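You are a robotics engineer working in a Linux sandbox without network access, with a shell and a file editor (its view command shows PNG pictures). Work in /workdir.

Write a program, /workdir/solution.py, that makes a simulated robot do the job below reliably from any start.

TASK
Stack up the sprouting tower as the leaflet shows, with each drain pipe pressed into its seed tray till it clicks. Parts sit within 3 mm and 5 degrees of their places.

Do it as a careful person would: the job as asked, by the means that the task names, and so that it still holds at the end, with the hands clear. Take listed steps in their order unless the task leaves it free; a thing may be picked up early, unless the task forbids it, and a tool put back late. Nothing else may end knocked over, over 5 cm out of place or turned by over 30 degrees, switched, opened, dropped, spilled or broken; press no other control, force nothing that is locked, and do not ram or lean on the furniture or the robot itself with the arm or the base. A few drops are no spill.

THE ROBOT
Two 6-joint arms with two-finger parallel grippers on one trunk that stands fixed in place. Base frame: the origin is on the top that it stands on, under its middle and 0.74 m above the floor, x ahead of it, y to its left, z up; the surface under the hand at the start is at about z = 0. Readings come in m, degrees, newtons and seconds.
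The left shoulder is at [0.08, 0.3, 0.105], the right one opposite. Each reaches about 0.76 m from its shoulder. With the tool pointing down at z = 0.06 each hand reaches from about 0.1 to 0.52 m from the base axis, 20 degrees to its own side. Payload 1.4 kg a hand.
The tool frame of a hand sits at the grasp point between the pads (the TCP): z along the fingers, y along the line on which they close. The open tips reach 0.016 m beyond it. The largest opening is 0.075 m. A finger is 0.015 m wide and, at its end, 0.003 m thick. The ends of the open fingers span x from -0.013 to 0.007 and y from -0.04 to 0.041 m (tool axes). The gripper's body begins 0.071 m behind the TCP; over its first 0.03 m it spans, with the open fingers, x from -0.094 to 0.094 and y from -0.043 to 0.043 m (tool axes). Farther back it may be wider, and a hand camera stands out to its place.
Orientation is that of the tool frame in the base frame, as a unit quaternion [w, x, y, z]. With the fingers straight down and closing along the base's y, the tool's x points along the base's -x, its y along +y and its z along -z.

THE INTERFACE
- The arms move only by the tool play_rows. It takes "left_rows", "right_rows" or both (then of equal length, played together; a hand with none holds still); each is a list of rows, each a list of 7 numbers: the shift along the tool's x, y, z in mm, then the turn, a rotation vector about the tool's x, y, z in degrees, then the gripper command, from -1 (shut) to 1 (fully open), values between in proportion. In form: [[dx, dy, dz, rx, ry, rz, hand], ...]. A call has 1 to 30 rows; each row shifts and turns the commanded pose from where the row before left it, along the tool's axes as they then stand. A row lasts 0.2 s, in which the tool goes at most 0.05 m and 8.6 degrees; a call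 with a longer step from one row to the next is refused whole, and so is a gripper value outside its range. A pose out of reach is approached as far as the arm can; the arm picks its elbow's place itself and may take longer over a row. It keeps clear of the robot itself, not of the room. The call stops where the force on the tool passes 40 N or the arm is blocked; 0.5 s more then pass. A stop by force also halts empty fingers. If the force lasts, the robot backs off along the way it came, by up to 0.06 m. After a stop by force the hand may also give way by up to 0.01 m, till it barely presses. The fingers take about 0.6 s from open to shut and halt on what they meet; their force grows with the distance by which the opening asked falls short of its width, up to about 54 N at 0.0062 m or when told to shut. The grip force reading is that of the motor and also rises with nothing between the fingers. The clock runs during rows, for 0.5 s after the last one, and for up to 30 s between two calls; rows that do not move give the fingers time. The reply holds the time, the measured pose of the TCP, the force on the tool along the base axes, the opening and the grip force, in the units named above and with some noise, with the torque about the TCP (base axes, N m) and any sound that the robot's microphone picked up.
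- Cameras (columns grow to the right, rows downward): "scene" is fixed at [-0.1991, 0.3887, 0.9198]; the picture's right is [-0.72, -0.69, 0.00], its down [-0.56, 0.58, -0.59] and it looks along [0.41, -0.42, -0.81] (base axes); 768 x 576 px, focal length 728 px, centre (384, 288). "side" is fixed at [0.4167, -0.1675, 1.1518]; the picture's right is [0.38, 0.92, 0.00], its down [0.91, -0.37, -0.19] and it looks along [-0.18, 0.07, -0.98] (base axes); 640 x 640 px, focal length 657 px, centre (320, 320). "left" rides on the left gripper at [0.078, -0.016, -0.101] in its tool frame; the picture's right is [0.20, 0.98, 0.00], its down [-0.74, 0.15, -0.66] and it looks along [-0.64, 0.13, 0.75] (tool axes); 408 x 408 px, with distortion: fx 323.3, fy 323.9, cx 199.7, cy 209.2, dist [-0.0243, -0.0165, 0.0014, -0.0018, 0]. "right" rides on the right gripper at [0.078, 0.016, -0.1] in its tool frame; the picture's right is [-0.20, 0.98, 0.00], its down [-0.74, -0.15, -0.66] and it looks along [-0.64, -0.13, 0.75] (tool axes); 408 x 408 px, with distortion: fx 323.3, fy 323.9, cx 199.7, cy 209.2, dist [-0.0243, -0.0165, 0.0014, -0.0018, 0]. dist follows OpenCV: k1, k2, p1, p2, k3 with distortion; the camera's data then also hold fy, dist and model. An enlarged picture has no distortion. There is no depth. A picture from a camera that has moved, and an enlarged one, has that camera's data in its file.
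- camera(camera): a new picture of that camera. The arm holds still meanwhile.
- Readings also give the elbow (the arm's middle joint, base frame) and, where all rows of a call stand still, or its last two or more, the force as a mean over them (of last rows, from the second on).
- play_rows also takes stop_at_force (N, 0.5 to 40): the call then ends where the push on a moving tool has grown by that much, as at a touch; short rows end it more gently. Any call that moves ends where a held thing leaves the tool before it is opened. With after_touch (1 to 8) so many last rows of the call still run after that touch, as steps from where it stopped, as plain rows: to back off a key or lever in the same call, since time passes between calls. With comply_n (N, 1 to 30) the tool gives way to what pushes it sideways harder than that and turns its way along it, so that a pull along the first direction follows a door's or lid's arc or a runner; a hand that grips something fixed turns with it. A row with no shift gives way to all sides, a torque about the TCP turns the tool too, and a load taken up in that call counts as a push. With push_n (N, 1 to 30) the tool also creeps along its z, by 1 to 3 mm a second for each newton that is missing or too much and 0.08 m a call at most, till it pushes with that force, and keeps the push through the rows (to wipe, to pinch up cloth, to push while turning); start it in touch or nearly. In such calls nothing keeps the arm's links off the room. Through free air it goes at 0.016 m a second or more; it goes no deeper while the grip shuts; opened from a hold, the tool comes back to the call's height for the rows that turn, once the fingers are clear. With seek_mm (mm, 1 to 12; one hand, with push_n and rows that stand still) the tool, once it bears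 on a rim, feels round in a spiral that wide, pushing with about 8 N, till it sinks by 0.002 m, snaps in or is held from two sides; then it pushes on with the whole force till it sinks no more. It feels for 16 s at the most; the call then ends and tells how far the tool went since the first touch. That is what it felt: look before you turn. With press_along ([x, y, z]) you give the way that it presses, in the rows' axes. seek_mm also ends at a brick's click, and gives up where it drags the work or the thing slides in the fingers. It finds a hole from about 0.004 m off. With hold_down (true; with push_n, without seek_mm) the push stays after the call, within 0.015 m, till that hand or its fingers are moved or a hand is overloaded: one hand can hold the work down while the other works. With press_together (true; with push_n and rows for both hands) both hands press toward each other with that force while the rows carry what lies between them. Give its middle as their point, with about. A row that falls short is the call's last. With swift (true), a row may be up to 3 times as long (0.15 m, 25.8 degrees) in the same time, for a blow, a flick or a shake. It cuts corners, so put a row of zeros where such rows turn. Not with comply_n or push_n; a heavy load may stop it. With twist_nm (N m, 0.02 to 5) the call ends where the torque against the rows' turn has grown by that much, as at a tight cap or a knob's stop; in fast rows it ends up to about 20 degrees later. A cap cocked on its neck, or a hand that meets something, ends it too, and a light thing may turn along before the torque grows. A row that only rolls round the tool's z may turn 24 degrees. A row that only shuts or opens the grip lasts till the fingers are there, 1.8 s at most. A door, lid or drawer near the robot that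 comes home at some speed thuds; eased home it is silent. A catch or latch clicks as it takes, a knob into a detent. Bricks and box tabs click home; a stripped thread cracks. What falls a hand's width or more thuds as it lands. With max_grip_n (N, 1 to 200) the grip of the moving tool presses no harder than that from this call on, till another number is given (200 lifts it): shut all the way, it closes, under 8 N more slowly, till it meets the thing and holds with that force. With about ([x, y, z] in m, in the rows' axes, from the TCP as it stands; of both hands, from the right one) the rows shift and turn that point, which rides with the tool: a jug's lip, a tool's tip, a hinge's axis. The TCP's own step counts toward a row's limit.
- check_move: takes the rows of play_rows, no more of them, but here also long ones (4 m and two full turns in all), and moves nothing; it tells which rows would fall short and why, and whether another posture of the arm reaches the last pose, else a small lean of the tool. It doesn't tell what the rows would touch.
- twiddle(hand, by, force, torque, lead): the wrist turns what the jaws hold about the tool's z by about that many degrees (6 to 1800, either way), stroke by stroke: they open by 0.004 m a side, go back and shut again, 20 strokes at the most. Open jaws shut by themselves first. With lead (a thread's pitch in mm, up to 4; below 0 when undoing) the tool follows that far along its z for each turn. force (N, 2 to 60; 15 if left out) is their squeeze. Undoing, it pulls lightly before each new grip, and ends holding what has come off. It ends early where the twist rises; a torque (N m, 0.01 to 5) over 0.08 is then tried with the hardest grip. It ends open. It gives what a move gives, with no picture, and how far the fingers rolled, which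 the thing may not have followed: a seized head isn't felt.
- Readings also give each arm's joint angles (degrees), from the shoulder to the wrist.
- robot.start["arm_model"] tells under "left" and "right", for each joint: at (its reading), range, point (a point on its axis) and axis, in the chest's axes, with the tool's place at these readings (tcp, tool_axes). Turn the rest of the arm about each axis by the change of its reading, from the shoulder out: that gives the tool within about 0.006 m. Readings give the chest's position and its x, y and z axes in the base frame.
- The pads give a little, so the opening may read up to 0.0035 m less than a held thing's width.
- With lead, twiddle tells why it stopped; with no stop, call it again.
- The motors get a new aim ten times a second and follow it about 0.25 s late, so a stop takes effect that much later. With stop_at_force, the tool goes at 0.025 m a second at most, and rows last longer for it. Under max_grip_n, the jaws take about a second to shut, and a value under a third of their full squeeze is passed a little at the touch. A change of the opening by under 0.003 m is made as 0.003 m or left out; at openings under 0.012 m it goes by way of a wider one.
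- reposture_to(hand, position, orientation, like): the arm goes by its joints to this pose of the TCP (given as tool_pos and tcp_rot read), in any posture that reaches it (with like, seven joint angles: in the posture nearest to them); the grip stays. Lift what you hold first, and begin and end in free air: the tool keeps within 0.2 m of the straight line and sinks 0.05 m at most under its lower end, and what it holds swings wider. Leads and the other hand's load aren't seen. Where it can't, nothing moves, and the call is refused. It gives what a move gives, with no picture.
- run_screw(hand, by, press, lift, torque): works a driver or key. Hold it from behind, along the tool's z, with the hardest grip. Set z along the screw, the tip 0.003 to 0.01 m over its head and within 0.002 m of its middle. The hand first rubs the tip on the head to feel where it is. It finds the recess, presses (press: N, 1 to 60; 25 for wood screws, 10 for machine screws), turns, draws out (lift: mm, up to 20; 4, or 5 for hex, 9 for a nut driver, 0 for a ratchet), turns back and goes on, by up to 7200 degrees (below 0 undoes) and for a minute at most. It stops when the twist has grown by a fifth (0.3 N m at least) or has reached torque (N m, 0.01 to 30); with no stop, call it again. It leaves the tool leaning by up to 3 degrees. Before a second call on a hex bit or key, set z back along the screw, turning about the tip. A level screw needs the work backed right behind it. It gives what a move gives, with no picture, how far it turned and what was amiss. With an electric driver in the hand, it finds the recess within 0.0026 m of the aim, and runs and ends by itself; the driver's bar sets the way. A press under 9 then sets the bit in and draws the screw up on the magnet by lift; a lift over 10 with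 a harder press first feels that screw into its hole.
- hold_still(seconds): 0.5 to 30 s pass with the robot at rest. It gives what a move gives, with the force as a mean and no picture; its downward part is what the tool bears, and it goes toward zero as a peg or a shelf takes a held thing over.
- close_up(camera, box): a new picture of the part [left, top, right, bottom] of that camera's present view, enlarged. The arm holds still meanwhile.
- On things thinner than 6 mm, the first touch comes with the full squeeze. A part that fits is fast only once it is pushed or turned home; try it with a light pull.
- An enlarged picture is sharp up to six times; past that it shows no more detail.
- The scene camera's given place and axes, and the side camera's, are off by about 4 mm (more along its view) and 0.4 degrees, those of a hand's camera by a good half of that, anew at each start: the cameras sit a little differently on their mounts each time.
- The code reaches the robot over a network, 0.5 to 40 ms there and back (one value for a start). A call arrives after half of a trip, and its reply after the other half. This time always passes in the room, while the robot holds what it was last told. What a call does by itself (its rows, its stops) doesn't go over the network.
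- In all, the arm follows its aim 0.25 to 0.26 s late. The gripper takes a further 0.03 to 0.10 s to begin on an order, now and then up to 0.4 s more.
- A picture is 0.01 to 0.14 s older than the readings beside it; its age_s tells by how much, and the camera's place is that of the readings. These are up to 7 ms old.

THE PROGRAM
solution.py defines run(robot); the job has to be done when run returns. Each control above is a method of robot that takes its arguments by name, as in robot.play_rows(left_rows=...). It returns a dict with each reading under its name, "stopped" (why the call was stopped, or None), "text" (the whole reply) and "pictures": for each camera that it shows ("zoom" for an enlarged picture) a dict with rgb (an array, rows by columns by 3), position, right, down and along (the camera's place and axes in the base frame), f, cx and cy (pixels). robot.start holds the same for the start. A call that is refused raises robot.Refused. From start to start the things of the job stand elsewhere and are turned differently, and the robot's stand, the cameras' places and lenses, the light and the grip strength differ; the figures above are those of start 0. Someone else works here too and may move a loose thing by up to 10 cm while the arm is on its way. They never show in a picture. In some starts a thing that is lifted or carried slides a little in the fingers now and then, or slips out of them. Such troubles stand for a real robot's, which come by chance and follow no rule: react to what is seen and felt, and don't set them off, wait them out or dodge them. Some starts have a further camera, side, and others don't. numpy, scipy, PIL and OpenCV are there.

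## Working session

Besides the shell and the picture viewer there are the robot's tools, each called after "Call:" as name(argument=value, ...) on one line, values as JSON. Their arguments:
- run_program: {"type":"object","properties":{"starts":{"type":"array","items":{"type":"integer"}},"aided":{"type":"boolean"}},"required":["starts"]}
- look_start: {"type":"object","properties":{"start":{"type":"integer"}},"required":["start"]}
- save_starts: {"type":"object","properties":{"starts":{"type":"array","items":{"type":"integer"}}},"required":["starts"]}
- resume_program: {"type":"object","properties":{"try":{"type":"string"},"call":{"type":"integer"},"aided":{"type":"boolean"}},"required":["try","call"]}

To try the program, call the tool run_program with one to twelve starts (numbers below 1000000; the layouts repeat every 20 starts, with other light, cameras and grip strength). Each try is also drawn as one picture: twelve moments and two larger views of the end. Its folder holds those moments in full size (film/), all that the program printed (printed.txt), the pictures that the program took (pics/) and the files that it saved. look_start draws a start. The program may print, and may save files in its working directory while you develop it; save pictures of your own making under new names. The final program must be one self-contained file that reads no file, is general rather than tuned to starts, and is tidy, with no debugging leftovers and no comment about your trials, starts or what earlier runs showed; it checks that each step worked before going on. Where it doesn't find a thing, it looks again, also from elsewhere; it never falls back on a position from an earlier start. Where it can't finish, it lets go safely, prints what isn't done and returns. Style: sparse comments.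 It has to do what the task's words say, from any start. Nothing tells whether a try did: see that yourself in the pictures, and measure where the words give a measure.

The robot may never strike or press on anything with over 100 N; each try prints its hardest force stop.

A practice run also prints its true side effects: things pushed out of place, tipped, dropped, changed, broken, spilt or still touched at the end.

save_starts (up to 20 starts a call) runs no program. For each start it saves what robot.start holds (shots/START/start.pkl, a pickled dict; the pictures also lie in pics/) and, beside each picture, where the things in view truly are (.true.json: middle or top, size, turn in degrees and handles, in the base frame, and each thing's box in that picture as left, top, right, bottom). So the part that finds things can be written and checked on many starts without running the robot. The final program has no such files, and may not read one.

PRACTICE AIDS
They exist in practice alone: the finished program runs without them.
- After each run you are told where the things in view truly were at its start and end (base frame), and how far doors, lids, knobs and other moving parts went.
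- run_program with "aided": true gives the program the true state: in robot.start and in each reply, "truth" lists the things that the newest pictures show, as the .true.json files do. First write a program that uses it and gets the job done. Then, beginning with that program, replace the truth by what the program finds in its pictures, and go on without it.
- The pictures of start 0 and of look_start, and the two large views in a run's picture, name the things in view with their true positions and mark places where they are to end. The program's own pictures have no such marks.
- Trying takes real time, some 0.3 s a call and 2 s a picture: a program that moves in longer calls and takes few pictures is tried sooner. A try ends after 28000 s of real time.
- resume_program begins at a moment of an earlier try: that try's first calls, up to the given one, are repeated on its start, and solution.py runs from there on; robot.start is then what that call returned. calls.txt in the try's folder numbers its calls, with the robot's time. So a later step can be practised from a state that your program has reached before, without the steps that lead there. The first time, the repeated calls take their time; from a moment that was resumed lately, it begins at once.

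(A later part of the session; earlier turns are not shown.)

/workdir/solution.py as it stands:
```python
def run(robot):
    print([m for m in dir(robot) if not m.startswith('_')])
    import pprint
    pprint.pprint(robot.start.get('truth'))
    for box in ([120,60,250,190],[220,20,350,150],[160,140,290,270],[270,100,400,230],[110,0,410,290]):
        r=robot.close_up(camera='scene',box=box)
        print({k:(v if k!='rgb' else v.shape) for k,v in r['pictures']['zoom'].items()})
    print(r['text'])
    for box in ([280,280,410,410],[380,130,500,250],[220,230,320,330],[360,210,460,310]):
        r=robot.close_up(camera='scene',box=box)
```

```bash
cd /workdir; mkdir -p src; cat > src/a_base.py <<'E'
import math
import numpy as np
import cv2
from scipy.spatial.transform import Rotation

UP = np.array([0.0, 0.0, 1.0])


def unit(v):
    v = np.asarray(v, float)
    return v / max(np.linalg.norm(v), 1e-12)


def rot(axis, deg):
    return Rotation.from_rotvec(unit(axis) * math.radians(deg)).as_matrix()


def rotvec(R):
    return np.degrees(Rotation.from_matrix(R).as_rotvec())


def from_rotvec(v):
    return Rotation.from_rotvec(np.radians(v)).as_matrix()


def pose(R, p):
    T = np.eye(4)
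    T[:3, :3], T[:3, 3] = R, p
    return T


def inv(T):
    return pose(T[:3, :3].T, -T[:3, :3].T @ T[:3, 3])


def apply(T, p):
    return np.asarray(p) @ T[:3, :3].T + T[:3, 3]


def angle(a, b):
    return math.degrees(math.acos(max(-1.0, min(1.0, float(unit(a) @ unit(b))))))


def heading(deg):
    return np.array([math.cos(math.radians(deg)), math.sin(math.radians(deg)), 0.0])


def bearing(v):
    return math.degrees(math.atan2(v[1], v[0]))


def wrap(deg):
    return (deg + 180.0) % 360.0 - 180.0


def tool_axes(yaw, lean=0.0):
    """Fingers down with the hand facing `yaw`, then swung `lean` degrees that way."""
    return rot(UP, yaw) @ rot([0, 1, 0], -lean) @ np.diag([-1.0, 1.0, -1.0])


# ---------------------------------------------------------------- kinematics

SHOULDER_R, SHOULDER_Z, UPPER, FORE, FORE_RISE = 0.02, 0.105, 0.264, 0.245, 0.06
WRIST_DROP, WRIST_IN_TOOL = 0.074, np.array([-0.044, 0.0, -0.1663])
Q_LOW = np.array([-148.0, -88.0, 2.0, -88.0, -88.0, -118.0])
Q_HIGH = np.array([148.0, 118.0, 175.0, 88.0, 88.0, 118.0])


def arm_base(side):
    return np.array([0.06, 0.3 if side == "left" else -0.3, 0.0])


def forward(side, q):
    """Tool pose and the shoulder, elbow and two wrist points for joint angles q."""
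    y = [0, 1, 0]
    R = rot(UP, q[0])
    shoulder = arm_base(side) + R @ [SHOULDER_R, 0, SHOULDER_Z]
    R = R @ rot(y, q[1])
    elbow = shoulder + R @ [0, 0, UPPER]
    R = R @ rot(y, q[2] - 90)
    wrist = elbow + R @ [FORE, 0, FORE_RISE]
    R = R @ rot(y, q[3] - 90)
    hand = wrist + R @ [0, 0, -WRIST_DROP]
    R = R @ rot([1, 0, 0], q[4]) @ rot(UP, q[5]) @ np.diag([-1.0, 1.0, -1.0])
    return pose(R, hand - R @ WRIST_IN_TOOL), np.array([shoulder, elbow, wrist, hand])


def inverse(side, T):
    """Joint angles for a tool pose, and how many degrees are left to the nearest limit."""
    R = T[:3, :3]
    w = T[:3, 3] + R @ WRIST_IN_TOOL - arm_base(side)
    q0 = math.atan2(w[1], w[0])
    c, s = math.cos(q0), math.sin(q0)
    M = np.array([[c, s, 0], [-s, c, 0], [0, 0, 1]]) @ R * [-1.0, 1.0, -1.0]
    q4 = math.asin(max(-1.0, min(1.0, -M[1, 2])))
    pitch = math.atan2(M[0, 2], M[2, 2])
    q5 = math.atan2(M[1, 0], M[1, 1])
    r = math.hypot(w[0], w[1]) + WRIST_DROP * math.sin(pitch) - SHOULDER_R
    z = w[2] + WRIST_DROP * math.cos(pitch) - SHOULDER_Z
    fore = math.hypot(FORE, FORE_RISE)
    cos_bend = (r * r + z * z - UPPER ** 2 - fore ** 2) / (2 * UPPER * fore)
    bend = math.acos(max(-1.0, min(1.0, cos_bend)))
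    q1 = math.atan2(r, z) - math.atan2(fore * math.sin(bend), UPPER + fore * math.cos(bend))
    q2 = bend + math.atan2(FORE_RISE, FORE)
    q = np.degrees([q0, q1, q2, pitch + math.pi - q1 - q2, q4, q5])
    q[3] = wrap(q[3])
    stretch = math.degrees(bend) - 22.0 if cos_bend < 1 else -22.0 - 300 * (cos_bend - 1)
    return q, min(float(np.min(np.minimum(q - Q_LOW, Q_HIGH - q))), stretch)
E
cat > dev/t1.py <<'E'
exec(open('src/a_base.py').read())
import pickle
np.set_printoptions(precision=3,suppress=True,linewidth=170)
s=pickle.load(open('shots/0/start.pkl','rb'))
for side in ('left','right'):
    w,x,y,z=s[side+'_tcp_rot']
    T=pose(Rotation.from_quat([x,y,z,w]).as_matrix(),s[side+'_tool_pos'])
    q,m=inverse(side,T);print(q,m,s[side+'_joint angles']);print(np.abs(forward(side,q)[0]-T).max())
for lean in (0,10,20,30,40,50,60,75,90):
    print('lean',lean,end=': ')
    for r in (0.15,0.2,0.25,0.3,0.35,0.4,0.45,0.5,0.55,0.6,0.65):
        zs=[z for z in np.arange(0,0.5,0.005) if inverse('right',pose(tool_axes(0,lean),arm_base('right')+[r,0,z]))[1]>2]
        print(f'{r}:'+(f'{zs[0]:.2f}-{zs[-1]:.2f}' if zs else '   --    '),end=' ')
    print()
for lean in (-10,-20,-30,-45):
    print('lean',lean,end=': ')
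    for r in (0.1,0.15,0.2,0.25,0.3,0.35,0.4,0.45):
        zs=[z for z in np.arange(0,0.5,0.005) if inverse('right',pose(tool_axes(0,lean),arm_base('right')+[r,0,z]))[1]>2]
        print(f'{r}:'+(f'{zs[0]:.2f}-{zs[-1]:.2f}' if zs else '   --    '),end=' ')
    print()
E
python3 dev/t1.py
```

```text
[-0.551 25.046 76.839 78.79  -0.926  1.004] 9.210086731005958 [0.6, 25.1, 0.0, 76.8, 78.8, 89.1, 0.9]
6.626643678231403e-16
[ 0.511 25.92  73.745 81.473  0.701 -0.847] 6.52739953338596 [0.5, 25.9, 0.0, 73.7, 81.5, 89.3, 0.8]
3.191891195797325e-16
lean 0: 0.15:0.00-0.16 0.2:0.00-0.17 0.25:0.00-0.17 0.3:0.00-0.16 0.35:0.00-0.14 0.4:0.00-0.10 0.45:0.00-0.04 0.5:   --     0.55:   --     0.6:   --     0.65:   --     
lean 10: 0.15:0.00-0.18 0.2:0.00-0.20 0.25:0.00-0.21 0.3:0.00-0.21 0.35:0.00-0.19 0.4:0.00-0.17 0.45:0.00-0.12 0.5:0.00-0.01 0.55:   --     0.6:   --     0.65:   --     
lean 20: 0.15:0.00-0.21 0.2:0.00-0.24 0.25:0.00-0.25 0.3:0.00-0.25 0.35:0.00-0.24 0.4:0.00-0.22 0.45:0.00-0.18 0.5:0.00-0.11 0.55:   --     0.6:   --     0.65:   --     
lean 30: 0.15:0.00-0.26 0.2:0.00-0.28 0.25:0.00-0.29 0.3:0.00-0.30 0.35:0.00-0.29 0.4:0.00-0.28 0.45:0.00-0.24 0.5:0.00-0.18 0.55:0.00-0.10 0.6:   --     0.65:   --     
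lean 40: 0.15:0.00-0.29 0.2:0.00-0.33 0.25:0.00-0.34 0.3:0.00-0.35 0.35:0.00-0.35 0.4:0.00-0.33 0.45:0.00-0.29 0.5:0.00-0.24 0.55:0.00-0.18 0.6:0.00-0.10 0.65:   --     
lean 50: 0.15:0.03-0.35 0.2:0.01-0.38 0.25:0.00-0.39 0.3:0.00-0.40 0.35:0.00-0.39 0.4:0.00-0.36 0.45:0.00-0.34 0.5:0.00-0.30 0.55:0.00-0.26 0.6:0.00-0.19 0.65:0.00-0.09 
lean 60: 0.15:0.11-0.41 0.2:0.04-0.43 0.25:0.03-0.44 0.3:0.00-0.44 0.35:0.00-0.43 0.4:0.00-0.41 0.45:0.00-0.39 0.5:0.00-0.35 0.55:0.00-0.32 0.6:0.00-0.26 0.65:0.00-0.18 
lean 75: 0.15:0.21-0.48 0.2:0.14-0.49 0.25:0.10-0.49 0.3:0.07-0.49 0.35:0.00-0.49 0.4:0.00-0.48 0.45:0.00-0.46 0.5:0.00-0.43 0.55:0.00-0.40 0.6:0.00-0.35 0.65:0.00-0.29 
lean 90: 0.15:   --     0.2:0.23-0.49 0.25:0.15-0.49 0.3:0.15-0.49 0.35:0.09-0.49 0.4:0.08-0.49 0.45:0.06-0.49 0.5:0.03-0.49 0.55:0.00-0.47 0.6:0.00-0.43 0.65:0.00-0.38 
lean -10: 0.1:0.00-0.12 0.15:0.00-0.14 0.2:0.00-0.14 0.25:0.00-0.13 0.3:0.00-0.11 0.35:0.00-0.08 0.4:0.00-0.03 0.45:   --     
lean -20: 0.1:0.00-0.10 0.15:0.00-0.11 0.2:0.00-0.10 0.25:0.00-0.09 0.3:0.00-0.06 0.35:0.00-0.01 0.4:   --     0.45:   --     
lean -30: 0.1:0.00-0.10 0.15:0.00-0.09 0.2:0.00-0.07 0.25:0.00-0.04 0.3:0.00-0.00 0.35:   --     0.4:   --     0.45:   --     
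lean -45: 0.1:0.00-0.07 0.15:0.00-0.05 0.2:0.00-0.01 0.25:   --     0.3:   --     0.35:   --     0.4:   --     0.45:   --     
```

```bash
cd /workdir; cat > dev/p1.py <<'E'
import time, os, pickle
np.set_printoptions(precision=4,suppress=True,linewidth=170)
def rd(r,side):
    w,x,y,z=r[side+'_tcp_rot']
    return pose(Rotation.from_quat([x,y,z,w]).as_matrix(),r[side+'_tool_pos'])
def run(robot):
    print(os.getcwd(),os.cpu_count())
    def go(rows,**k):
        t=time.time()
        r=robot.play_rows(right_rows=rows,**k)
        T=rd(r,'right')
        print(rows[0],len(rows),k,'->',T[:3,3]*1000,rotvec(T[:3,:3]@tool_axes(0).T),r['right_ft_force'],r['time_s'],r['stopped'],list(r['pictures']),round(time.time()-t,2))
        return r
    r=go([[0,0,0,0,0,0,1]])
    print(r['text']); print(r.keys())
    for i in range(3): go([[0,0,0,0,0,0,1]])
    go([[20,0,0,0,0,0,1]]*4)
    for i in range(2): go([[0,0,0,0,0,0,1]])
    for i in range(8): go([[0,1,0,0,0,0,1]])
    for i in range(8): go([[0,-1,0,0,0,0,1]])
    for i in range(8): go([[1,0,0,0,0,0,1]])
    for i in range(8): go([[-1,0,0,0,0,0,1]])
    for i in range(8): go([[0,0,1,0,0,0,1]])
    for i in range(8): go([[0,0,-1,0,0,0,1]])
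    r=robot.hold_still(seconds=1);print(r['text'])
    r=robot.check_move(right_rows=[[0,0,-200,0,0,0,1]]);print(r)
    t=time.time();r=robot.camera(camera='right');print(r.keys(),r['text'],time.time()-t)
    t=time.time();r=robot.close_up(camera='right',box=[100,100,300,300]);print(r.keys(),r['text'],time.time()-t,{k:(v if k!='rgb' else v.shape) for k,v in r['pictures']['zoom'].items()})
    t=time.time();r=robot.close_up(camera='right',box=[0,0,408,408]);print(r.keys(),r['text'],time.time()-t,{k:(v if k!='rgb' else v.shape) for k,v in r['pictures']['zoom'].items()})
    t=time.time();r=robot.close_up(camera='right',box=[100,100,300,150]);print(r.keys(),r['text'],time.time()-t,{k:(v if k!='rgb' else v.shape) for k,v in r['pictures']['zoom'].items()})
E
cat src/a_base.py dev/p1.py > solution.py
```

```text
(no output)
```

Call:
run_program(starts=[0])

```text
start 0: the program ran to its end; ended at 43 s after 61 calls; force stops 0; side effects: none; picture: runs/003_start0/film.png
truly, at the start (base frame, m): sprouter basin middle [0.261, -0.133, 0.023], turned -29.0 degrees; seed tray middle [0.245, 0.259, 0.031], turned 52.0 degrees; seed mesh middle [0.387, -0.303, 0.017], turned -90.0 degrees; siphon bell middle [0.191, 0.123, 0.022], turned -147.0 degrees; seed tray middle [0.452, 0.25, 0.029], turned 93.0 degrees; seed mesh middle [0.382, -0.492, 0.017], turned -115.0 degrees; siphon bell middle [0.214, 0.073, 0.022], turned -138.0 degrees; seed tray middle [0.387, 0.043, 0.032], turned -90.0 degrees; seed mesh middle [0.172, -0.484, 0.016], turned -130.0 degrees; siphon bell middle [0.434, 0.133, 0.022], turned 91.0 degrees; sprouter lid middle [0.243, -0.303, 0.024], turned -90.0 degrees; drain pipe middle [0.21, 0.029, 0.015], turned -40.0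 degrees; drain pipe middle [0.356, 0.153, 0.015], turned -44.0 degrees; drain pipe middle [0.306, 0.014, 0.015], turned -38.0 degrees; sprouting tower mesh board middle [0.315, -0.375, 0.004], turned -90.0 degrees; sprouting tower tray board middle [0.315, 0.115, 0.009], turned -90.0 degrees
truly, at the end (base frame, m): sprouter basin middle [0.261, -0.133, 0.023], turned -29.0 degrees; seed tray middle [0.245, 0.259, 0.031], turned 52.0 degrees; seed mesh middle [0.387, -0.303, 0.017], turned -90.0 degrees; siphon bell middle [0.191, 0.123, 0.022], turned -147.0 degrees; seed tray middle [0.452, 0.25, 0.029], turned 93.0 degrees; seed mesh middle [0.382, -0.492, 0.017], turned -115.0 degrees; siphon bell middle [0.214, 0.073, 0.022], turned -138.0 degrees; seed tray middle [0.387, 0.043, 0.032], turned -90.0 degrees; seed mesh middle [0.172, -0.484, 0.016], turned -130.0 degrees; siphon bell middle [0.434, 0.133, 0.022], turned 91.0 degrees; sprouter lid middle [0.243, -0.303, 0.024], turned -90.0 degrees; drain pipe middle [0.21, 0.029, 0.015], turned -40.0 degrees; drain pipe middle [0.356, 0.153, 0.015], turned -44.0 degrees; drain pipe middle [0.306, 0.014, 0.015], turned -38.0 degrees; sprouting tower mesh board middle [0.315, -0.375, 0.004], turned -90.0 degrees; sprouting tower tray board middle [0.315, 0.115, 0.009], turned -90.0 degrees
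6] 41.5 None [] 0.7
time_s: 43.0
left_tool_pos: [0.3969, 0.2931, 0.1126]
left_tcp_rot: [-0.006, -0.003, 1.0, -0.008]
left_ft_force: [-0.6, -0.1, 0.4]
left_mean force: [-0.06, 0.21, 0.17]
left_torque: [0.01, 0.0, -0.04]
left_grip_width: 0.0749
left_gripper_force: 0.1
left_joint angles: [0.6, 25.1, 0.0, 76.8, 78.8, 89.1, 0.9]
left_elbow: [0.192, 0.2991, 0.344]
right_tool_pos: [0.3167, -0.2928, 0.1202]
right_tcp_rot: [-0.01, 0.005, 1.0, 0.006]
right_ft_force: [-5.6, 0.4, -2.5]
right_mean force: [-4.89, 0.94, -3.41]
right_torque: [0.0, -0.1, -0.04]
right_grip_width: 0.0749
right_gripper_force: 0.1
right_joint angles: [0.9, 7.2, 0.0, 98.2, 75.7, 89.2, 1.5]
right_elbow: [0.1131, -0.299, 0.3669]
chest position: [-0.0, 0.0, 0.105]
chest axes: [[1.0, 0.0, 0.0], [0.0, 1.0, 0.0], [0.0, 0.0, 1.0]]
{'stopped': None, 'text': 'right hand would fall short: row 1 (row 1: joint 4 at its end (1 is at the shoulder); short by 0.151 m and 0.0 degrees; no clear posture reaches the last pose from here)', 'right hand would fall short': 'row 1 (row 1: joint 4 at its end (1 is at the shoulder); short by 0.151 m and 0.0 degrees; no clear posture reaches the last pose from here)', 'pictures': {}}
dict_keys(['stopped', 'text', 'taken', 'pictures']) taken 0.8289504051208496
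dict_keys(['stopped', 'text', '2.03 times; it has an f, cx and cy of its own', 'pictures']) 2.03 times; it has an f, cx and cy of its own 0.607621431350708 {'position': array([ 0.2403, -0.278 ,  0.2222]), 'right': array([0.213 , 0.9771, 0.0098]), 'down': array([ 0.7496, -0.1698,  0.6397]), 'along': array([ 0.6267, -0.1289, -0.7686]), 'f': 655.0, 'cx': 202.8, 'cy': 223.0, 'age_s': 0.12, 'rgb': (408, 408, 3)}
dict_keys(['stopped', 'text', '0.96 times; it has an f, cx and cy of its own', 'pictures']) 0.96 times; it has an f, cx and cy of its own 0.510596513748169 {'position': array([ 0.2403, -0.278 ,  0.2222]), 'right': array([0.213 , 0.9771, 0.0098]), 'down': array([ 0.7496, -0.1698,  0.6397]), 'along': array([ 0.6267, -0.1289, -0.7686]), 'f': 311.5, 'cx': 198.3, 'cy': 210.2, 'age_s': 0.094, 'rgb': (408, 408, 3)}
dict_keys(['stopped', 'text', '2.03 times; it has an f, cx and cy of its own', 'pictures']) 2.03 times; it has an f, cx and cy of its own 0.5154197216033936 {'position': array([ 0.2403, -0.278 ,  0.2222]), 'right': array([0.213 , 0.9771, 0.0098]), 'down': array([ 0.7496, -0.1698,  0.6397]), 'along': array([ 0.6267, -0.1289, -0.7686]), 'f': 655.0, 'cx': 202.8, 'cy': 375.3, 'age_s': 0.124, 'rgb': (408, 408, 3)}
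```

```bash
cd /workdir; cat $(ls -d runs/* | tail -1)/printed.txt; ls $(ls -d runs/* | tail -1)/pics
```

```text
/workdir/runs/003_start0 2
[0, 0, 0, 0, 0, 0, 1] 1 {} -> [ 398.2 -294.1  121. ] [ 0.6875  1.1459 -0.2292] [0.4, 0.1, 1.6] 0.8 None [] 0.83
time_s: 0.8
left_tool_pos: [0.397, 0.293, 0.1127]
left_tcp_rot: [-0.006, -0.003, 1.0, -0.008]
left_ft_force: [0.1, 0.3, 0.7]
left_mean force: [-0.22, -0.42, -0.14]
left_torque: [0.01, 0.01, 0.04]
left_grip_width: 0.0749
left_gripper_force: 0.0
left_joint angles: [0.6, 25.1, 0.0, 76.8, 78.8, 89.1, 0.9]
left_elbow: [0.192, 0.2991, 0.344]
right_tool_pos: [0.3982, -0.2941, 0.121]
right_tcp_rot: [-0.01, 0.002, 1.0, 0.006]
right_ft_force: [0.4, 0.1, 1.6]
right_mean force: [0.06, 0.11, -0.01]
right_torque: [0.0, -0.01, 0.01]
right_grip_width: 0.0749
right_gripper_force: 0.0
right_joint angles: [0.5, 25.9, 0.0, 73.7, 81.5, 89.2, 0.8]
right_elbow: [0.1951, -0.2991, 0.3421]
right joints allow a turn about the tool's z of: [120.0, -120.0]
chest position: [-0.0, 0.0, 0.105]
chest axes: [[1.0, 0.0, 0.0], [0.0, 1.0, 0.0], [0.0, 0.0, 1.0]]
dict_keys(['stopped', 'text', 'time_s', 'left_tool_pos', 'left_tcp_rot', 'left_ft_force', 'left_mean force', 'left_torque', 'left_grip_width', 'left_gripper_force', 'left_joint angles', 'left_elbow', 'right_tool_pos', 'right_tcp_rot', 'right_ft_force', 'right_mean force', 'right_torque', 'right_grip_width', 'right_gripper_force', 'right_joint angles', 'right_elbow', "right joints allow a turn about the tool's z of", 'chest position', 'chest axes', 'pictures'])
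[0, 0, 0, 0, 0, 0, 1] 1 {} -> [ 398.2 -294.1  121. ] [ 0.6875  1.1459 -0.2292] [0.1, 0.6, -0.3] 1.5 None [] 0.99
[0, 0, 0, 0, 0, 0, 1] 1 {} -> [ 398.2 -294.1  121. ] [ 0.6875  1.1459 -0.2292] [-0.4, 0.4, -0.1] 2.2 None [] 0.81
[0, 0, 0, 0, 0, 0, 1] 1 {} -> [ 398.2 -294.1  121. ] [ 0.6875  1.1459 -0.2292] [-0.5, -0.3, 0.2] 3.0 None [] 0.81
[20, 0, 0, 0, 0, 0, 1] 4 {} -> [ 317.6 -294.6  124.1] [ 0.6874  2.5206 -0.2291] [5.0, 1.0, 3.1] 4.3 None [] 1.4
[0, 0, 0, 0, 0, 0, 1] 1 {} -> [ 319.3 -294.3  123.2] [ 0.6875  1.9478 -0.2292] [5.2, 0.3, 2.4] 5.1 None [] 0.76
[0, 0, 0, 0, 0, 0, 1] 1 {} -> [ 319.2 -294.3  123.2] [ 0.6875  1.9478 -0.2292] [6.1, 0.1, 2.7] 5.8 None [] 1.64
[0, 1, 0, 0, 0, 0, 1] 1 {} -> [ 319.6 -294.   123. ] [ 0.6875  1.9478 -0.1146] [5.8, -0.4, 2.6] 6.5 None [] 0.72
[0, 1, 0, 0, 0, 0, 1] 1 {} -> [ 318.7 -293.7  121.9] [ 0.6875  2.0624 -0.1146] [6.9, -0.7, 2.0] 7.3 None [] 0.78
[0, 1, 0, 0, 0, 0, 1] 1 {} -> [ 318.7 -292.5  122. ] [0.6875 2.0624 0.1146] [6.2, -1.0, 2.4] 8.0 None [] 0.78
[0, 1, 0, 0, 0, 0, 1] 1 {} -> [ 318.6 -292.2  122. ] [0.6875 2.0624 0.1146] [5.2, -1.8, 2.4] 8.8 None [] 0.78
[0, 1, 0, 0, 0, 0, 1] 1 {} -> [ 318.8 -291.9  121.4] [0.6875 2.0624 0.1146] [5.3, -1.9, 2.1] 9.5 None [] 0.73
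[0, 1, 0, 0, 0, 0, 1] 1 {} -> [ 318.7 -291.4  121.4] [0.6875 2.0624 0.1146] [5.1, -1.2, 2.2] 10.3 None [] 0.85
[0, 1, 0, 0, 0, 0, 1] 1 {} -> [ 318.4 -289.3  121.6] [0.6875 2.177  0.1146] [5.8, -1.5, 2.9] 11.0 None [] 1.67
[0, 1, 0, 0, 0, 0, 1] 1 {} -> [ 318.4 -288.8  121.6] [0.6875 2.177  0.1146] [4.7, -1.2, 0.6] 11.8 None [] 0.76
[0, -1, 0, 0, 0, 0, 1] 1 {} -> [ 318.4 -288.8  121.6] [0.6875 2.177  0.1146] [5.3, -0.1, 2.2] 12.5 None [] 0.7
[0, -1, 0, 0, 0, 0, 1] 1 {} -> [ 318.3 -288.9  121.5] [0.6875 2.177  0.1146] [3.2, -0.4, 0.9] 13.2 None [] 0.79
[0, -1, 0, 0, 0, 0, 1] 1 {} -> [ 318.3 -289.3  121.5] [0.6875 2.177  0.    ] [5.3, 0.1, 1.5] 14.0 None [] 0.7
[0, -1, 0, 0, 0, 0, 1] 1 {} -> [ 318.3 -289.8  121.5] [ 0.6875  2.0624 -0.1146] [7.0, 0.5, 3.2] 14.7 None [] 0.84
[0, -1, 0, 0, 0, 0, 1] 1 {} -> [ 318.2 -290.   121.5] [ 0.6875  2.177  -0.1146] [4.3, 0.0, 1.3] 15.5 None [] 0.88
[0, -1, 0, 0, 0, 0, 1] 1 {} -> [ 318.2 -290.3  121.5] [ 0.6875  2.1769 -0.2292] [4.9, 1.4, 1.4] 16.2 None [] 1.52
[0, -1, 0, 0, 0, 0, 1] 1 {} -> [ 318.2 -290.4  121.4] [ 0.6875  2.1769 -0.2292] [3.8, 1.4, 1.9] 16.9 None [] 0.8
[0, -1, 0, 0, 0, 0, 1] 1 {} -> [ 318.4 -291.   121.4] [ 0.6875  2.1769 -0.3437] [3.8, 1.3, 1.4] 17.7 None [] 0.83
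[1, 0, 0, 0, 0, 0, 1] 1 {} -> [ 318.2 -291.7  121.4] [ 0.6875  2.1769 -0.5729] [4.8, 1.0, 2.2] 18.4 None [] 0.81
[1, 0, 0, 0, 0, 0, 1] 1 {} -> [ 317.7 -291.7  121.1] [ 0.6875  2.1769 -0.5729] [6.3, 0.8, 3.3] 19.2 None [] 0.72
[1, 0, 0, 0, 0, 0, 1] 1 {} -> [ 317.3 -291.9  121.8] [ 0.6875  2.0624 -0.4583] [5.9, 1.7, 2.0] 19.9 None [] 0.67
[1, 0, 0, 0, 0, 0, 1] 1 {} -> [ 315.3 -292.   121.5] [ 0.6875  2.1769 -0.4583] [6.5, 1.0, 2.9] 20.7 None [] 0.62
[1, 0, 0, 0, 0, 0, 1] 1 {} -> [ 314.5 -292.1  121.9] [ 0.6875  2.0624 -0.4583] [7.1, 1.8, 2.2] 21.4 None [] 1.27
[1, 0, 0, 0, 0, 0, 1] 1 {} -> [ 313.9 -291.8  121.7] [ 0.6875  2.0624 -0.4583] [6.6, 1.0, 2.8] 22.2 None [] 0.78
[1, 0, 0, 0, 0, 0, 1] 1 {} -> [ 311.9 -292.   121.5] [ 0.6875  2.1769 -0.5729] [5.8, 0.9, 2.1] 22.9 None [] 0.71
[1, 0, 0, 0, 0, 0, 1] 1 {} -> [ 311.4 -292.1  121.3] [ 0.6875  2.1769 -0.5729] [6.5, 1.0, 1.9] 23.6 None [] 0.79
[-1, 0, 0, 0, 0, 0, 1] 1 {} -> [ 311.2 -292.1  121.3] [ 0.6874  2.2915 -0.5729] [5.2, -0.1, 1.8] 24.4 None [] 0.71
[-1, 0, 0, 0, 0, 0, 1] 1 {} -> [ 311.2 -292.2  121.2] [ 0.6874  2.2915 -0.5729] [4.9, 1.8, 1.9] 25.1 None [] 0.93
[-1, 0, 0, 0, 0, 0, 1] 1 {} -> [ 311.3 -292.2  121.1] [ 0.6874  2.2915 -0.5729] [1.1, 1.1, 1.0] 25.9 None [] 0.69
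[-1, 0, 0, 0, 0, 0, 1] 1 {} -> [ 311.3 -292.3  121.1] [ 0.6874  2.2915 -0.5729] [0.1, 1.2, 0.8] 26.6 None [] 1.37
[-1, 0, 0, 0, 0, 0, 1] 1 {} -> [ 311.3 -292.3  121.1] [ 0.6874  2.2915 -0.5729] [0.0, 0.7, 0.5] 27.4 None [] 0.8
[-1, 0, 0, 0, 0, 0, 1] 1 {} -> [ 311.3 -292.4  121.2] [ 0.6874  2.2915 -0.5729] [-2.5, 1.4, -1.8] 28.1 None [] 0.79
[-1, 0, 0, 0, 0, 0, 1] 1 {} -> [ 311.4 -292.3  121.2] [ 0.6874  2.2915 -0.5729] [-2.4, 0.4, -1.3] 28.8 None [] 0.7
[-1, 0, 0, 0, 0, 0, 1] 1 {} -> [ 311.4 -292.4  121.2] [ 0.6874  2.2915 -0.5729] [-5.1, 0.9, -3.7] 29.6 None [] 0.64
[0, 0, 1, 0, 0, 0, 1] 1 {} -> [ 312.1 -292.3  120.9] [ 0.6875  2.1769 -0.5729] [-3.5, 0.3, -1.7] 30.3 None [] 0.68
[0, 0, 1, 0, 0, 0, 1] 1 {} -> [ 313.2 -292.4  120.9] [ 0.6875  1.9478 -0.5729] [-2.7, 1.2, -1.5] 31.1 None [] 0.86
[0, 0, 1, 0, 0, 0, 1] 1 {} -> [ 314.2 -292.4  120.8] [ 0.6875  1.7187 -0.4583] [-2.6, 1.6, -0.4] 31.8 None [] 1.21
[0, 0, 1, 0, 0, 0, 1] 1 {} -> [ 314.6 -292.5  120.7] [ 0.6875  1.6041 -0.5729] [-2.7, 0.9, -0.7] 32.6 None [] 0.58
[0, 0, 1, 0, 0, 0, 1] 1 {} -> [ 316.1 -292.5  120. ] [ 0.6875  1.1459 -0.5729] [0.6, 0.5, 1.0] 33.3 None [] 0.75
[0, 0, 1, 0, 0, 0, 1] 1 {} -> [ 316.9 -292.3  119.9] [ 0.6875  1.0313 -0.5729] [0.1, 1.7, 2.1] 34.0 None [] 0.69
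[0, 0, 1, 0, 0, 0, 1] 1 {} -> [ 318.  -292.5  120. ] [ 0.6875  0.8021 -0.5729] [1.3, 1.5, 2.2] 34.8 None [] 0.68
[0, 0, 1, 0, 0, 0, 1] 1 {} -> [ 318.2 -292.5  119.9] [ 0.6875  0.8021 -0.5729] [0.6, 0.4, 1.9] 35.5 None [] 0.73
[0, 0, -1, 0, 0, 0, 1] 1 {} -> [ 318.2 -292.5  119.8] [ 0.6875  0.8021 -0.5729] [0.5, 0.9, 1.6] 36.3 None [] 0.75
[0, 0, -1, 0, 0, 0, 1] 1 {} -> [ 318.1 -292.6  119.9] [ 0.6875  0.8021 -0.5729] [0.1, 1.4, 1.4] 37.0 None [] 1.24
[0, 0, -1, 0, 0, 0, 1] 1 {} -> [ 317.9 -292.6  119.9] [ 0.6875  0.8021 -0.5729] [0.1, 1.4, 1.1] 37.8 None [] 0.56
[0, 0, -1, 0, 0, 0, 1] 1 {} -> [ 317.8 -292.6  119.9] [ 0.6875  0.9167 -0.5729] [-1.8, 0.6, -1.5] 38.5 None [] 0.84
[0, 0, -1, 0, 0, 0, 1] 1 {} -> [ 317.7 -292.6  120. ] [ 0.6875  0.9167 -0.5729] [-1.7, 2.0, -1.2] 39.2 None [] 0.77
[0, 0, -1, 0, 0, 0, 1] 1 {} -> [ 317.5 -292.5  120. ] [ 0.6875  0.9167 -0.5729] [-2.9, 0.8, -1.7] 40.0 None [] 0.62
[0, 0, -1, 0, 0, 0, 1] 1 {} -> [ 317.3 -292.6  119.6] [ 0.6875  1.0313 -0.5729] [-2.0, 0.6, -1.7] 40.7 None [] 0.74
[0, 0, -1, 0, 0, 0, 1] 1 {} -> [ 316.8 -292.7  119.8] [ 0.6875  1.1459 -0.5729] [-4.9, 1.3, -2.6] 41.5 None [] 0.7
time_s: 43.0
left_tool_pos: [0.3969, 0.2931, 0.1126]
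left_tcp_rot: [-0.006, -0.003, 1.0, -0.008]
left_ft_force: [-0.6, -0.1, 0.4]
left_mean force: [-0.06, 0.21, 0.17]
left_torque: [0.01, 0.0, -0.04]
left_grip_width: 0.0749
left_gripper_force: 0.1
left_joint angles: [0.6, 25.1, 0.0, 76.8, 78.8, 89.1, 0.9]
left_elbow: [0.192, 0.2991, 0.344]
right_tool_pos: [0.3167, -0.2928, 0.1202]
right_tcp_rot: [-0.01, 0.005, 1.0, 0.006]
right_ft_force: [-5.6, 0.4, -2.5]
right_mean force: [-4.89, 0.94, -3.41]
right_torque: [0.0, -0.1, -0.04]
right_grip_width: 0.0749
right_gripper_force: 0.1
right_joint angles: [0.9, 7.2, 0.0, 98.2, 75.7, 89.2, 1.5]
right_elbow: [0.1131, -0.299, 0.3669]
chest position: [-0.0, 0.0, 0.105]
chest axes: [[1.0, 0.0, 0.0], [0.0, 1.0, 0.0], [0.0, 0.0, 1.0]]
{'stopped': None, 'text': 'right hand would fall short: row 1 (row 1: joint 4 at its end (1 is at the shoulder); short by 0.151 m and 0.0 degrees; no clear posture reaches the last pose from here)', 'right hand would fall short': 'row 1 (row 1: joint 4 at its end (1 is at the shoulder); short by 0.151 m and 0.0 degrees; no clear posture reaches the last pose from here)', 'pictures': {}}
dict_keys(['stopped', 'text', 'taken', 'pictures']) taken 0.8289504051208496
dict_keys(['stopped', 'text', '2.03 times; it has an f, cx and cy of its own', 'pictures']) 2.03 times; it has an f, cx and cy of its own 0.607621431350708 {'position': array([ 0.2403, -0.278 ,  0.2222]), 'right': array([0.213 , 0.9771, 0.0098]), 'down': array([ 0.7496, -0.1698,  0.6397]), 'along': array([ 0.6267, -0.1289, -0.7686]), 'f': 655.0, 'cx': 202.8, 'cy': 223.0, 'age_s': 0.12, 'rgb': (408, 408, 3)}
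dict_keys(['stopped', 'text', '0.96 times; it has an f, cx and cy of its own', 'pictures']) 0.96 times; it has an f, cx and cy of its own 0.510596513748169 {'position': array([ 0.2403, -0.278 ,  0.2222]), 'right': array([0.213 , 0.9771, 0.0098]), 'down': array([ 0.7496, -0.1698,  0.6397]), 'along': array([ 0.6267, -0.1289, -0.7686]), 'f': 311.5, 'cx': 198.3, 'cy': 210.2, 'age_s': 0.094, 'rgb': (408, 408, 3)}
dict_keys(['stopped', 'text', '2.03 times; it has an f, cx and cy of its own', 'pictures']) 2.03 times; it has an f, cx and cy of its own 0.5154197216033936 {'position': array([ 0.2403, -0.278 ,  0.2222]), 'right': array([0.213 , 0.9771, 0.0098]), 'down': array([ 0.7496, -0.1698,  0.6397]), 'along': array([ 0.6267, -0.1289, -0.7686]), 'f': 655.0, 'cx': 202.8, 'cy': 375.3, 'age_s': 0.124, 'rgb': (408, 408, 3)}
000_left.json
000_left.png
000_right.json
000_right.png
000_scene.json
000_scene.png
000_side.json
000_side.png
066_right.json
066_right.png
067_zoom.json
067_zoom.png
068_zoom.json
068_zoom.png
069_zoom.json
069_zoom.png
```

```bash
cd /workdir; cat > dev/rig.py <<'E'
import time, os, pickle
np.set_printoptions(precision=3,suppress=True,linewidth=170)
LOG=[]
def rd(r,side):
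    w,x,y,z=r[side+'_tcp_rot']
    return pose(Rotation.from_quat([x,y,z,w]).as_matrix(),r[side+'_tool_pos'])
class Rig:
    def __init__(s,robot):
        s.robot=robot; s.r=robot.start
        s.cmd={k:rd(s.r,k) for k in ('left','right')}; s.grip={'left':1.0,'right':1.0}
    def play(s,paths,tag=None,**kw):
        n=max(len(p) for p in paths.values())
        for i in range(0,n,30):
            rows={}
            for k,p in paths.items():
                p=list(p)+[p[-1]]*(n-len(p)); rr=[]
                for T in p[i:i+30]:
                    D=inv(s.cmd[k])@T; s.cmd[k]=T
                    rr.append([*map(float,D[:3,3]*1000),*map(float,rotvec(D[:3,:3])),s.grip[k]])
                rows[k+'_rows']=rr
            s.r=s.robot.play_rows(**rows,**kw)
            s.note(tag)
            if s.r['stopped']: print('STOP',s.r['stopped']); break
        return s.r
    def note(s,tag=None):
        LOG.append(dict(tag=tag,cmd={k:v.copy() for k,v in s.cmd.items()},r={k:v for k,v in s.r.items() if k not in('pictures','arm_model')}))
    def line(s,side,T,step=0.035,turn=7):
        A=s.cmd[side]; v=rotvec(A[:3,:3].T@T[:3,:3]); d=T[:3,3]-A[:3,3]
        n=max(1,int(math.ceil(max(np.linalg.norm(d)/step,np.linalg.norm(v)/turn))))
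        return [pose(A[:3,:3]@from_rotvec(v*i/n),A[:3,3]+d*i/n) for i in range(1,n+1)]
    def go(s,tag=None,step=0.035,**goals):
        for k,T in goals.items():
            m=inverse(k,T)[1]
            if m<0: print('unreachable',k,T[:3,3],inverse(k,T))
        return s.play({k:s.line(k,T,step) for k,T in goals.items()},tag)
    def absolute(s,side,T):
        x,y,z,w=Rotation.from_matrix(T[:3,:3]).as_quat()
        s.r=s.robot.reposture_to(hand=side,position=[float(v) for v in T[:3,3]],orientation=[float(v) for v in (w,x,y,z)])
        s.cmd[side]=T; s.note('abs'); return s.r
    def pic(s,cam,box=None,tag=None):
        r=s.robot.camera(camera=cam) if box is None else s.robot.close_up(camera=cam,box=[int(round(v)) for v in box])
        p=r['pictures'][cam if box is None else 'zoom']
        LOG.append(dict(tag=tag,cam=cam,box=box,pic=p,truth=r.get('truth'),r={k:v for k,v in s.r.items() if k not in('pictures','arm_model')}))
        return p
    def save(s):
        pickle.dump(LOG,open('log.pkl','wb'))
E
cat > dev/p2.py <<'E'
def run(robot):
    g=Rig(robot); rng=np.random.default_rng(0)
    S=('left','right')
    try:
      for (x,y,z,yaw,lean) in ((0.33,0.28,0.17,0,25),(0.36,0.12,0.14,-25,30)):
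        H={'left':pose(tool_axes(yaw,lean),[x,y,z]),'right':pose(tool_axes(-yaw,lean),[x,-y,z])}
        g.go(**H,tag='go')
        if yaw==0:
            for k in S:
                t=g.r['time_s']; r=g.absolute(k,H[k]); print(r['time_s']-t, r['text'][:100])
        q0={k:inverse(k,H[k])[0] for k in S}
        def to(dq,tag,n=1): g.play({k:[forward(k,q0[k]+dq)[0]]*n for k in S},tag)
        sg=np.array([1,1,-1,1,1,1.])*[1,1,1,1.5,1.5,1.5]
        for a in list(np.arange(0,2.1,.25))+list(np.arange(1.75,-2.1,-.25))+list(np.arange(-1.75,0.1,.25)):
            to(sg*a,'tri')
        for i in range(25):
            to(rng.uniform(-1.6,1.6,6),'rnd',3 if i%2 else 1)
    finally: g.save()
E
cat src/a_base.py dev/rig.py dev/p2.py > solution.py
```

```text
(no output)
```

Call:
run_program(starts=[0,7])

```text
start 0: the program ran to its end; ended at 103 s after 120 calls; force stops 0; side effects: none; picture: runs/004_start0/film.png
truly, at the start (base frame, m): sprouter basin middle [0.261, -0.133, 0.023], turned -29.0 degrees; seed tray middle [0.245, 0.259, 0.031], turned 52.0 degrees; seed mesh middle [0.387, -0.303, 0.017], turned -90.0 degrees; siphon bell middle [0.191, 0.123, 0.022], turned -147.0 degrees; seed tray middle [0.452, 0.25, 0.029], turned 93.0 degrees; seed mesh middle [0.382, -0.492, 0.017], turned -115.0 degrees; siphon bell middle [0.214, 0.073, 0.022], turned -138.0 degrees; seed tray middle [0.387, 0.043, 0.032], turned -90.0 degrees; seed mesh middle [0.172, -0.484, 0.016], turned -130.0 degrees; siphon bell middle [0.434, 0.133, 0.022], turned 91.0 degrees; sprouter lid middle [0.243, -0.303, 0.024], turned -90.0 degrees; drain pipe middle [0.21, 0.029, 0.015], turned -40.0 degrees; drain pipe middle [0.356, 0.153, 0.015], turned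 -44.0 degrees; drain pipe middle [0.306, 0.014, 0.015], turned -38.0 degrees; sprouting tower mesh board middle [0.315, -0.375, 0.004], turned -90.0 degrees; sprouting tower tray board middle [0.315, 0.115, 0.009], turned -90.0 degrees
truly, at the end (base frame, m): sprouter basin middle [0.261, -0.133, 0.023], turned -29.0 degrees; seed tray middle [0.245, 0.259, 0.031], turned 52.0 degrees; seed mesh middle [0.387, -0.303, 0.017], turned -90.0 degrees; siphon bell middle [0.191, 0.123, 0.022], turned -147.0 degrees; seed tray middle [0.452, 0.25, 0.029], turned 93.0 degrees; seed mesh middle [0.382, -0.492, 0.017], turned -115.0 degrees; siphon bell middle [0.214, 0.073, 0.022], turned -138.0 degrees; seed tray middle [0.387, 0.043, 0.032], turned -90.0 degrees; seed mesh middle [0.172, -0.484, 0.016], turned -130.0 degrees; siphon bell middle [0.434, 0.133, 0.022], turned 91.0 degrees; sprouter lid middle [0.243, -0.303, 0.024], turned -90.0 degrees; drain pipe middle [0.21, 0.029, 0.015], turned -40.0 degrees; drain pipe middle [0.356, 0.153, 0.015], turned -44.0 degrees; drain pipe middle [0.306, 0.014, 0.015], turned -38.0 degrees; sprouting tower tray board middle [0.315, 0.115, 0.009], turned -90.0 degrees; sprouting tower leaflet middle [0.56, -0.13, 0.133], turned -90.0 degrees
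0.7000000000000002 time_s: 2.2
left_tool_pos: [0.3305, 0.2805, 0.1719]
left_tcp_rot: [0.214, 0.006, 0.977, -0.005]
left
0.7999999999999998 time_s: 3.0
left_tool_pos: [0.3304, 0.2804, 0.1718]
left_tcp_rot: [0.214, 0.006, 0.977, -0.005]
left

start 7: the program ran to its end; ended at 100 s after 120 calls; force stops 0; side effects: none; picture: runs/004_start7/film.png
truly, at the start (base frame, m): sprouter basin middle [0.339, -0.11, 0.023], turned -88.0 degrees; seed tray middle [0.27, 0.186, 0.032], turned -107.0 degrees; seed mesh middle [0.423, -0.293, 0.017], turned -87.0 degrees; siphon bell middle [0.26, 0.087, 0.022], turned -90.0 degrees; seed tray middle [0.476, 0.223, 0.03], turned -64.0 degrees; seed mesh middle [0.428, -0.467, 0.017], turned -91.0 degrees; siphon bell middle [0.26, 0.043, 0.022], turned -90.0 degrees; seed tray middle [0.437, 0.043, 0.032], turned -90.0 degrees; seed mesh middle [0.238, -0.491, 0.017], turned -104.0 degrees; siphon bell middle [0.196, 0.065, 0.013], turned 82.0 degrees; sprouter lid middle [0.28, -0.3, 0.024], turned -87.0 degrees; drain pipe middle [0.32, 0.087, 0.022], turned -90.0 degrees; drain pipe middle [0.337, 0.032, 0.015], turned -62.0 degrees; drain pipe middle [0.32, -0.001, 0.022], turned -90.0 degrees; sprouting tower mesh board middle [0.355, -0.368, 0.004], turned -87.0 degrees; sprouting tower tray board middle [0.365, 0.115, 0.009], turned -90.0 degrees
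truly, at the end (base frame, m): sprouter basin middle [0.339, -0.11, 0.023], turned -88.0 degrees; seed tray middle [0.27, 0.186, 0.032], turned -107.0 degrees; seed mesh middle [0.423, -0.293, 0.017], turned -87.0 degrees; siphon bell middle [0.26, 0.087, 0.022], turned -90.0 degrees; seed tray middle [0.476, 0.223, 0.03], turned -64.0 degrees; seed mesh middle [0.428, -0.467, 0.017], turned -91.0 degrees; siphon bell middle [0.26, 0.043, 0.022], turned -90.0 degrees; seed tray middle [0.437, 0.043, 0.032], turned -90.0 degrees; seed mesh middle [0.238, -0.491, 0.017], turned -104.0 degrees; siphon bell middle [0.196, 0.065, 0.013], turned 82.0 degrees; sprouter lid middle [0.28, -0.3, 0.024], turned -87.0 degrees; drain pipe middle [0.32, 0.087, 0.022], turned -90.0 degrees; drain pipe middle [0.337, 0.032, 0.015], turned -62.0 degrees; drain pipe middle [0.32, -0.001, 0.022], turned -90.0 degrees; sprouting tower tray board middle [0.365, 0.115, 0.009], turned -90.0 degrees; sprouting tower leaflet middle [0.61, -0.13, 0.133], turned -90.0 degrees
0.7000000000000002 time_s: 2.1
left_tool_pos: [0.33, 0.28, 0.1707]
left_tcp_rot: [0.21, 0.002, 0.978, -0.002]
left_ft_f
0.6999999999999997 time_s: 2.8
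left_tool_pos: [0.33, 0.28, 0.1707]
left_tcp_rot: [0.21, 0.002, 0.978, -0.002]
left_ft_f
```

```bash
cd /workdir; ls -l --time-style=full-iso runs/*/solution.py runs/*/log.pkl
```

```text
-rw-r--r-- 1 agent agent    540 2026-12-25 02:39:12.838511309 +0000 runs/002_start0/solution.py
-rw-r--r-- 1 agent agent   5185 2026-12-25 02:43:04.413405494 +0000 runs/003_start0/solution.py
-rw-r--r-- 1 agent agent 279791 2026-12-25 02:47:14.028639168 +0000 runs/004_start0/log.pkl
-rw-r--r-- 1 agent agent   6634 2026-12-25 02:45:36.201558751 +0000 runs/004_start0/solution.py
-rw-r--r-- 1 agent agent 280163 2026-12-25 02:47:09.938168947 +0000 runs/004_start7/log.pkl
-rw-r--r-- 1 agent agent   6634 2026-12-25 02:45:37.129805235 +0000 runs/004_start7/solution.py
```

```bash
cd /workdir; python3 -c "import matplotlib" ; cat > dev/plot.py <<'E'
import numpy as np,cv2
def plots(panels,out,cols=6,w=250,h=200):
    rows=(len(panels)+cols-1)//cols
    M=np.full((rows*h,cols*w,3),255,np.uint8)
    C=[(200,0,0),(0,0,220),(0,150,0),(150,0,150),(0,140,200),(0,0,0)]
    for i,(title,series,*lim) in enumerate(panels):
        X=np.concatenate([np.asarray(s[0],float) for s in series]);Y=np.concatenate([np.asarray(s[1],float) for s in series])
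        x0,x1,y0,y1=lim[0] if lim else (X.min(),X.max()+1e-9,Y.min(),Y.max()+1e-9)
        ox,oy=(i%cols)*w,(i//cols)*h
        f=lambda x,y:(int(ox+8+(x-x0)/(x1-x0)*(w-16)),int(oy+h-8-(y-y0)/(y1-y0)*(h-36)))
        cv2.rectangle(M,(ox,oy),(ox+w-1,oy+h-1),(180,180,180))
        if y0<0<y1: cv2.line(M,f(x0,0),f(x1,0),(210,210,210))
        if x0<0<x1: cv2.line(M,f(0,y0),f(0,y1),(210,210,210))
        for k,s in enumerate(series):
            pts=[f(x,y) for x,y in zip(s[0],s[1])]
            if len(s)<3: cv2.polylines(M,[np.array(pts)],False,C[k%6],1,cv2.LINE_AA)
            for p in pts: cv2.circle(M,p,2 if len(s)>2 else 1,C[k%6],-1)
        cv2.putText(M,title,(ox+4,oy+12),0,0.4,(0,0,0));cv2.putText(M,f'x {x0:.3g}..{x1:.3g} y {y0:.3g}..{y1:.3g}',(ox+4,oy+24),0,0.35,(0,0,0))
    cv2.imwrite(out,M)
E
cat > dev/t2.py <<'E'
exec(open('src/a_base.py').read());exec(open('dev/rig.py').read());exec(open('dev/plot.py').read())
P=[]
for st in (0,7):
  L=pickle.load(open(f'runs/004_start{st}/log.pkl','rb'))
  for k in ('left','right'):
    qc=np.array([inverse(k,e['cmd'][k])[0] for e in L]);qm=np.array([inverse(k,rd(e['r'],k))[0] for e in L]);tag=np.array([e['tag'] for e in L])
    go=np.where(tag=='go')[0]
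    for j in range(6):
        S=[]
        for a,b in ((go[0],go[1]),(go[1],len(L))):
            i=np.arange(a,b);t=i[tag[i]=='tri'];r=i[tag[i]=='rnd']
            S.append((qc[t,j]-qc[a,j],qm[t,j]-qc[a,j]));S.append((qc[r,j]-qc[a,j],qm[r,j]-qc[a,j],0))
        P.append((f'{st} {k} j{j+1}',S,(-3,3,-3,3)))
    print(k,[ (qm[i]-qc[i]) for i in range(4)])
plots(P,'/tmp/a.png',6,260,260)
E
python3 dev/t2.py
```

```text
left [array([ 0.709,  0.442, -1.059,  1.178, -1.068, -1.289]), array([ 0.53 ,  0.398, -0.806,  0.637, -0.948, -1.022]), array([ 0.505,  0.374, -0.764,  0.62 , -0.938, -0.999]), array([ 0.505,  0.374, -0.764,  0.62 , -0.938, -0.999])]
right [array([-0.969,  0.194, -1.178,  1.678,  1.182,  1.523]), array([-0.957,  0.233, -1.119,  1.116,  0.99 ,  1.322]), array([-0.56 ,  0.226, -0.928,  0.931,  0.961,  1.049]), array([-0.351,  0.223, -0.929,  0.955,  0.626,  0.796])]
left [array([ 0.258,  0.843, -1.703,  2.268, -0.801, -0.767]), array([ 0.198,  0.711, -0.889,  0.913, -0.41 , -0.331]), array([ 0.198,  0.711, -0.889,  0.913, -0.41 , -0.331]), array([ 0.198,  0.707, -0.863,  0.891, -0.41 , -0.331])]
right [array([-0.028,  0.151, -0.93 ,  1.953,  0.58 ,  0.587]), array([-0.004,  0.083, -0.543,  0.615,  0.336,  0.396]), array([-0.049,  0.058, -0.523,  0.619,  0.355,  0.437]), array([-0.049,  0.054, -0.497,  0.597,  0.355,  0.437])]Traceback (most recent call last):
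  File "<string>", line 1, in <module>
    import matplotlib
ModuleNotFoundError: No module named 'matplotlib'
```

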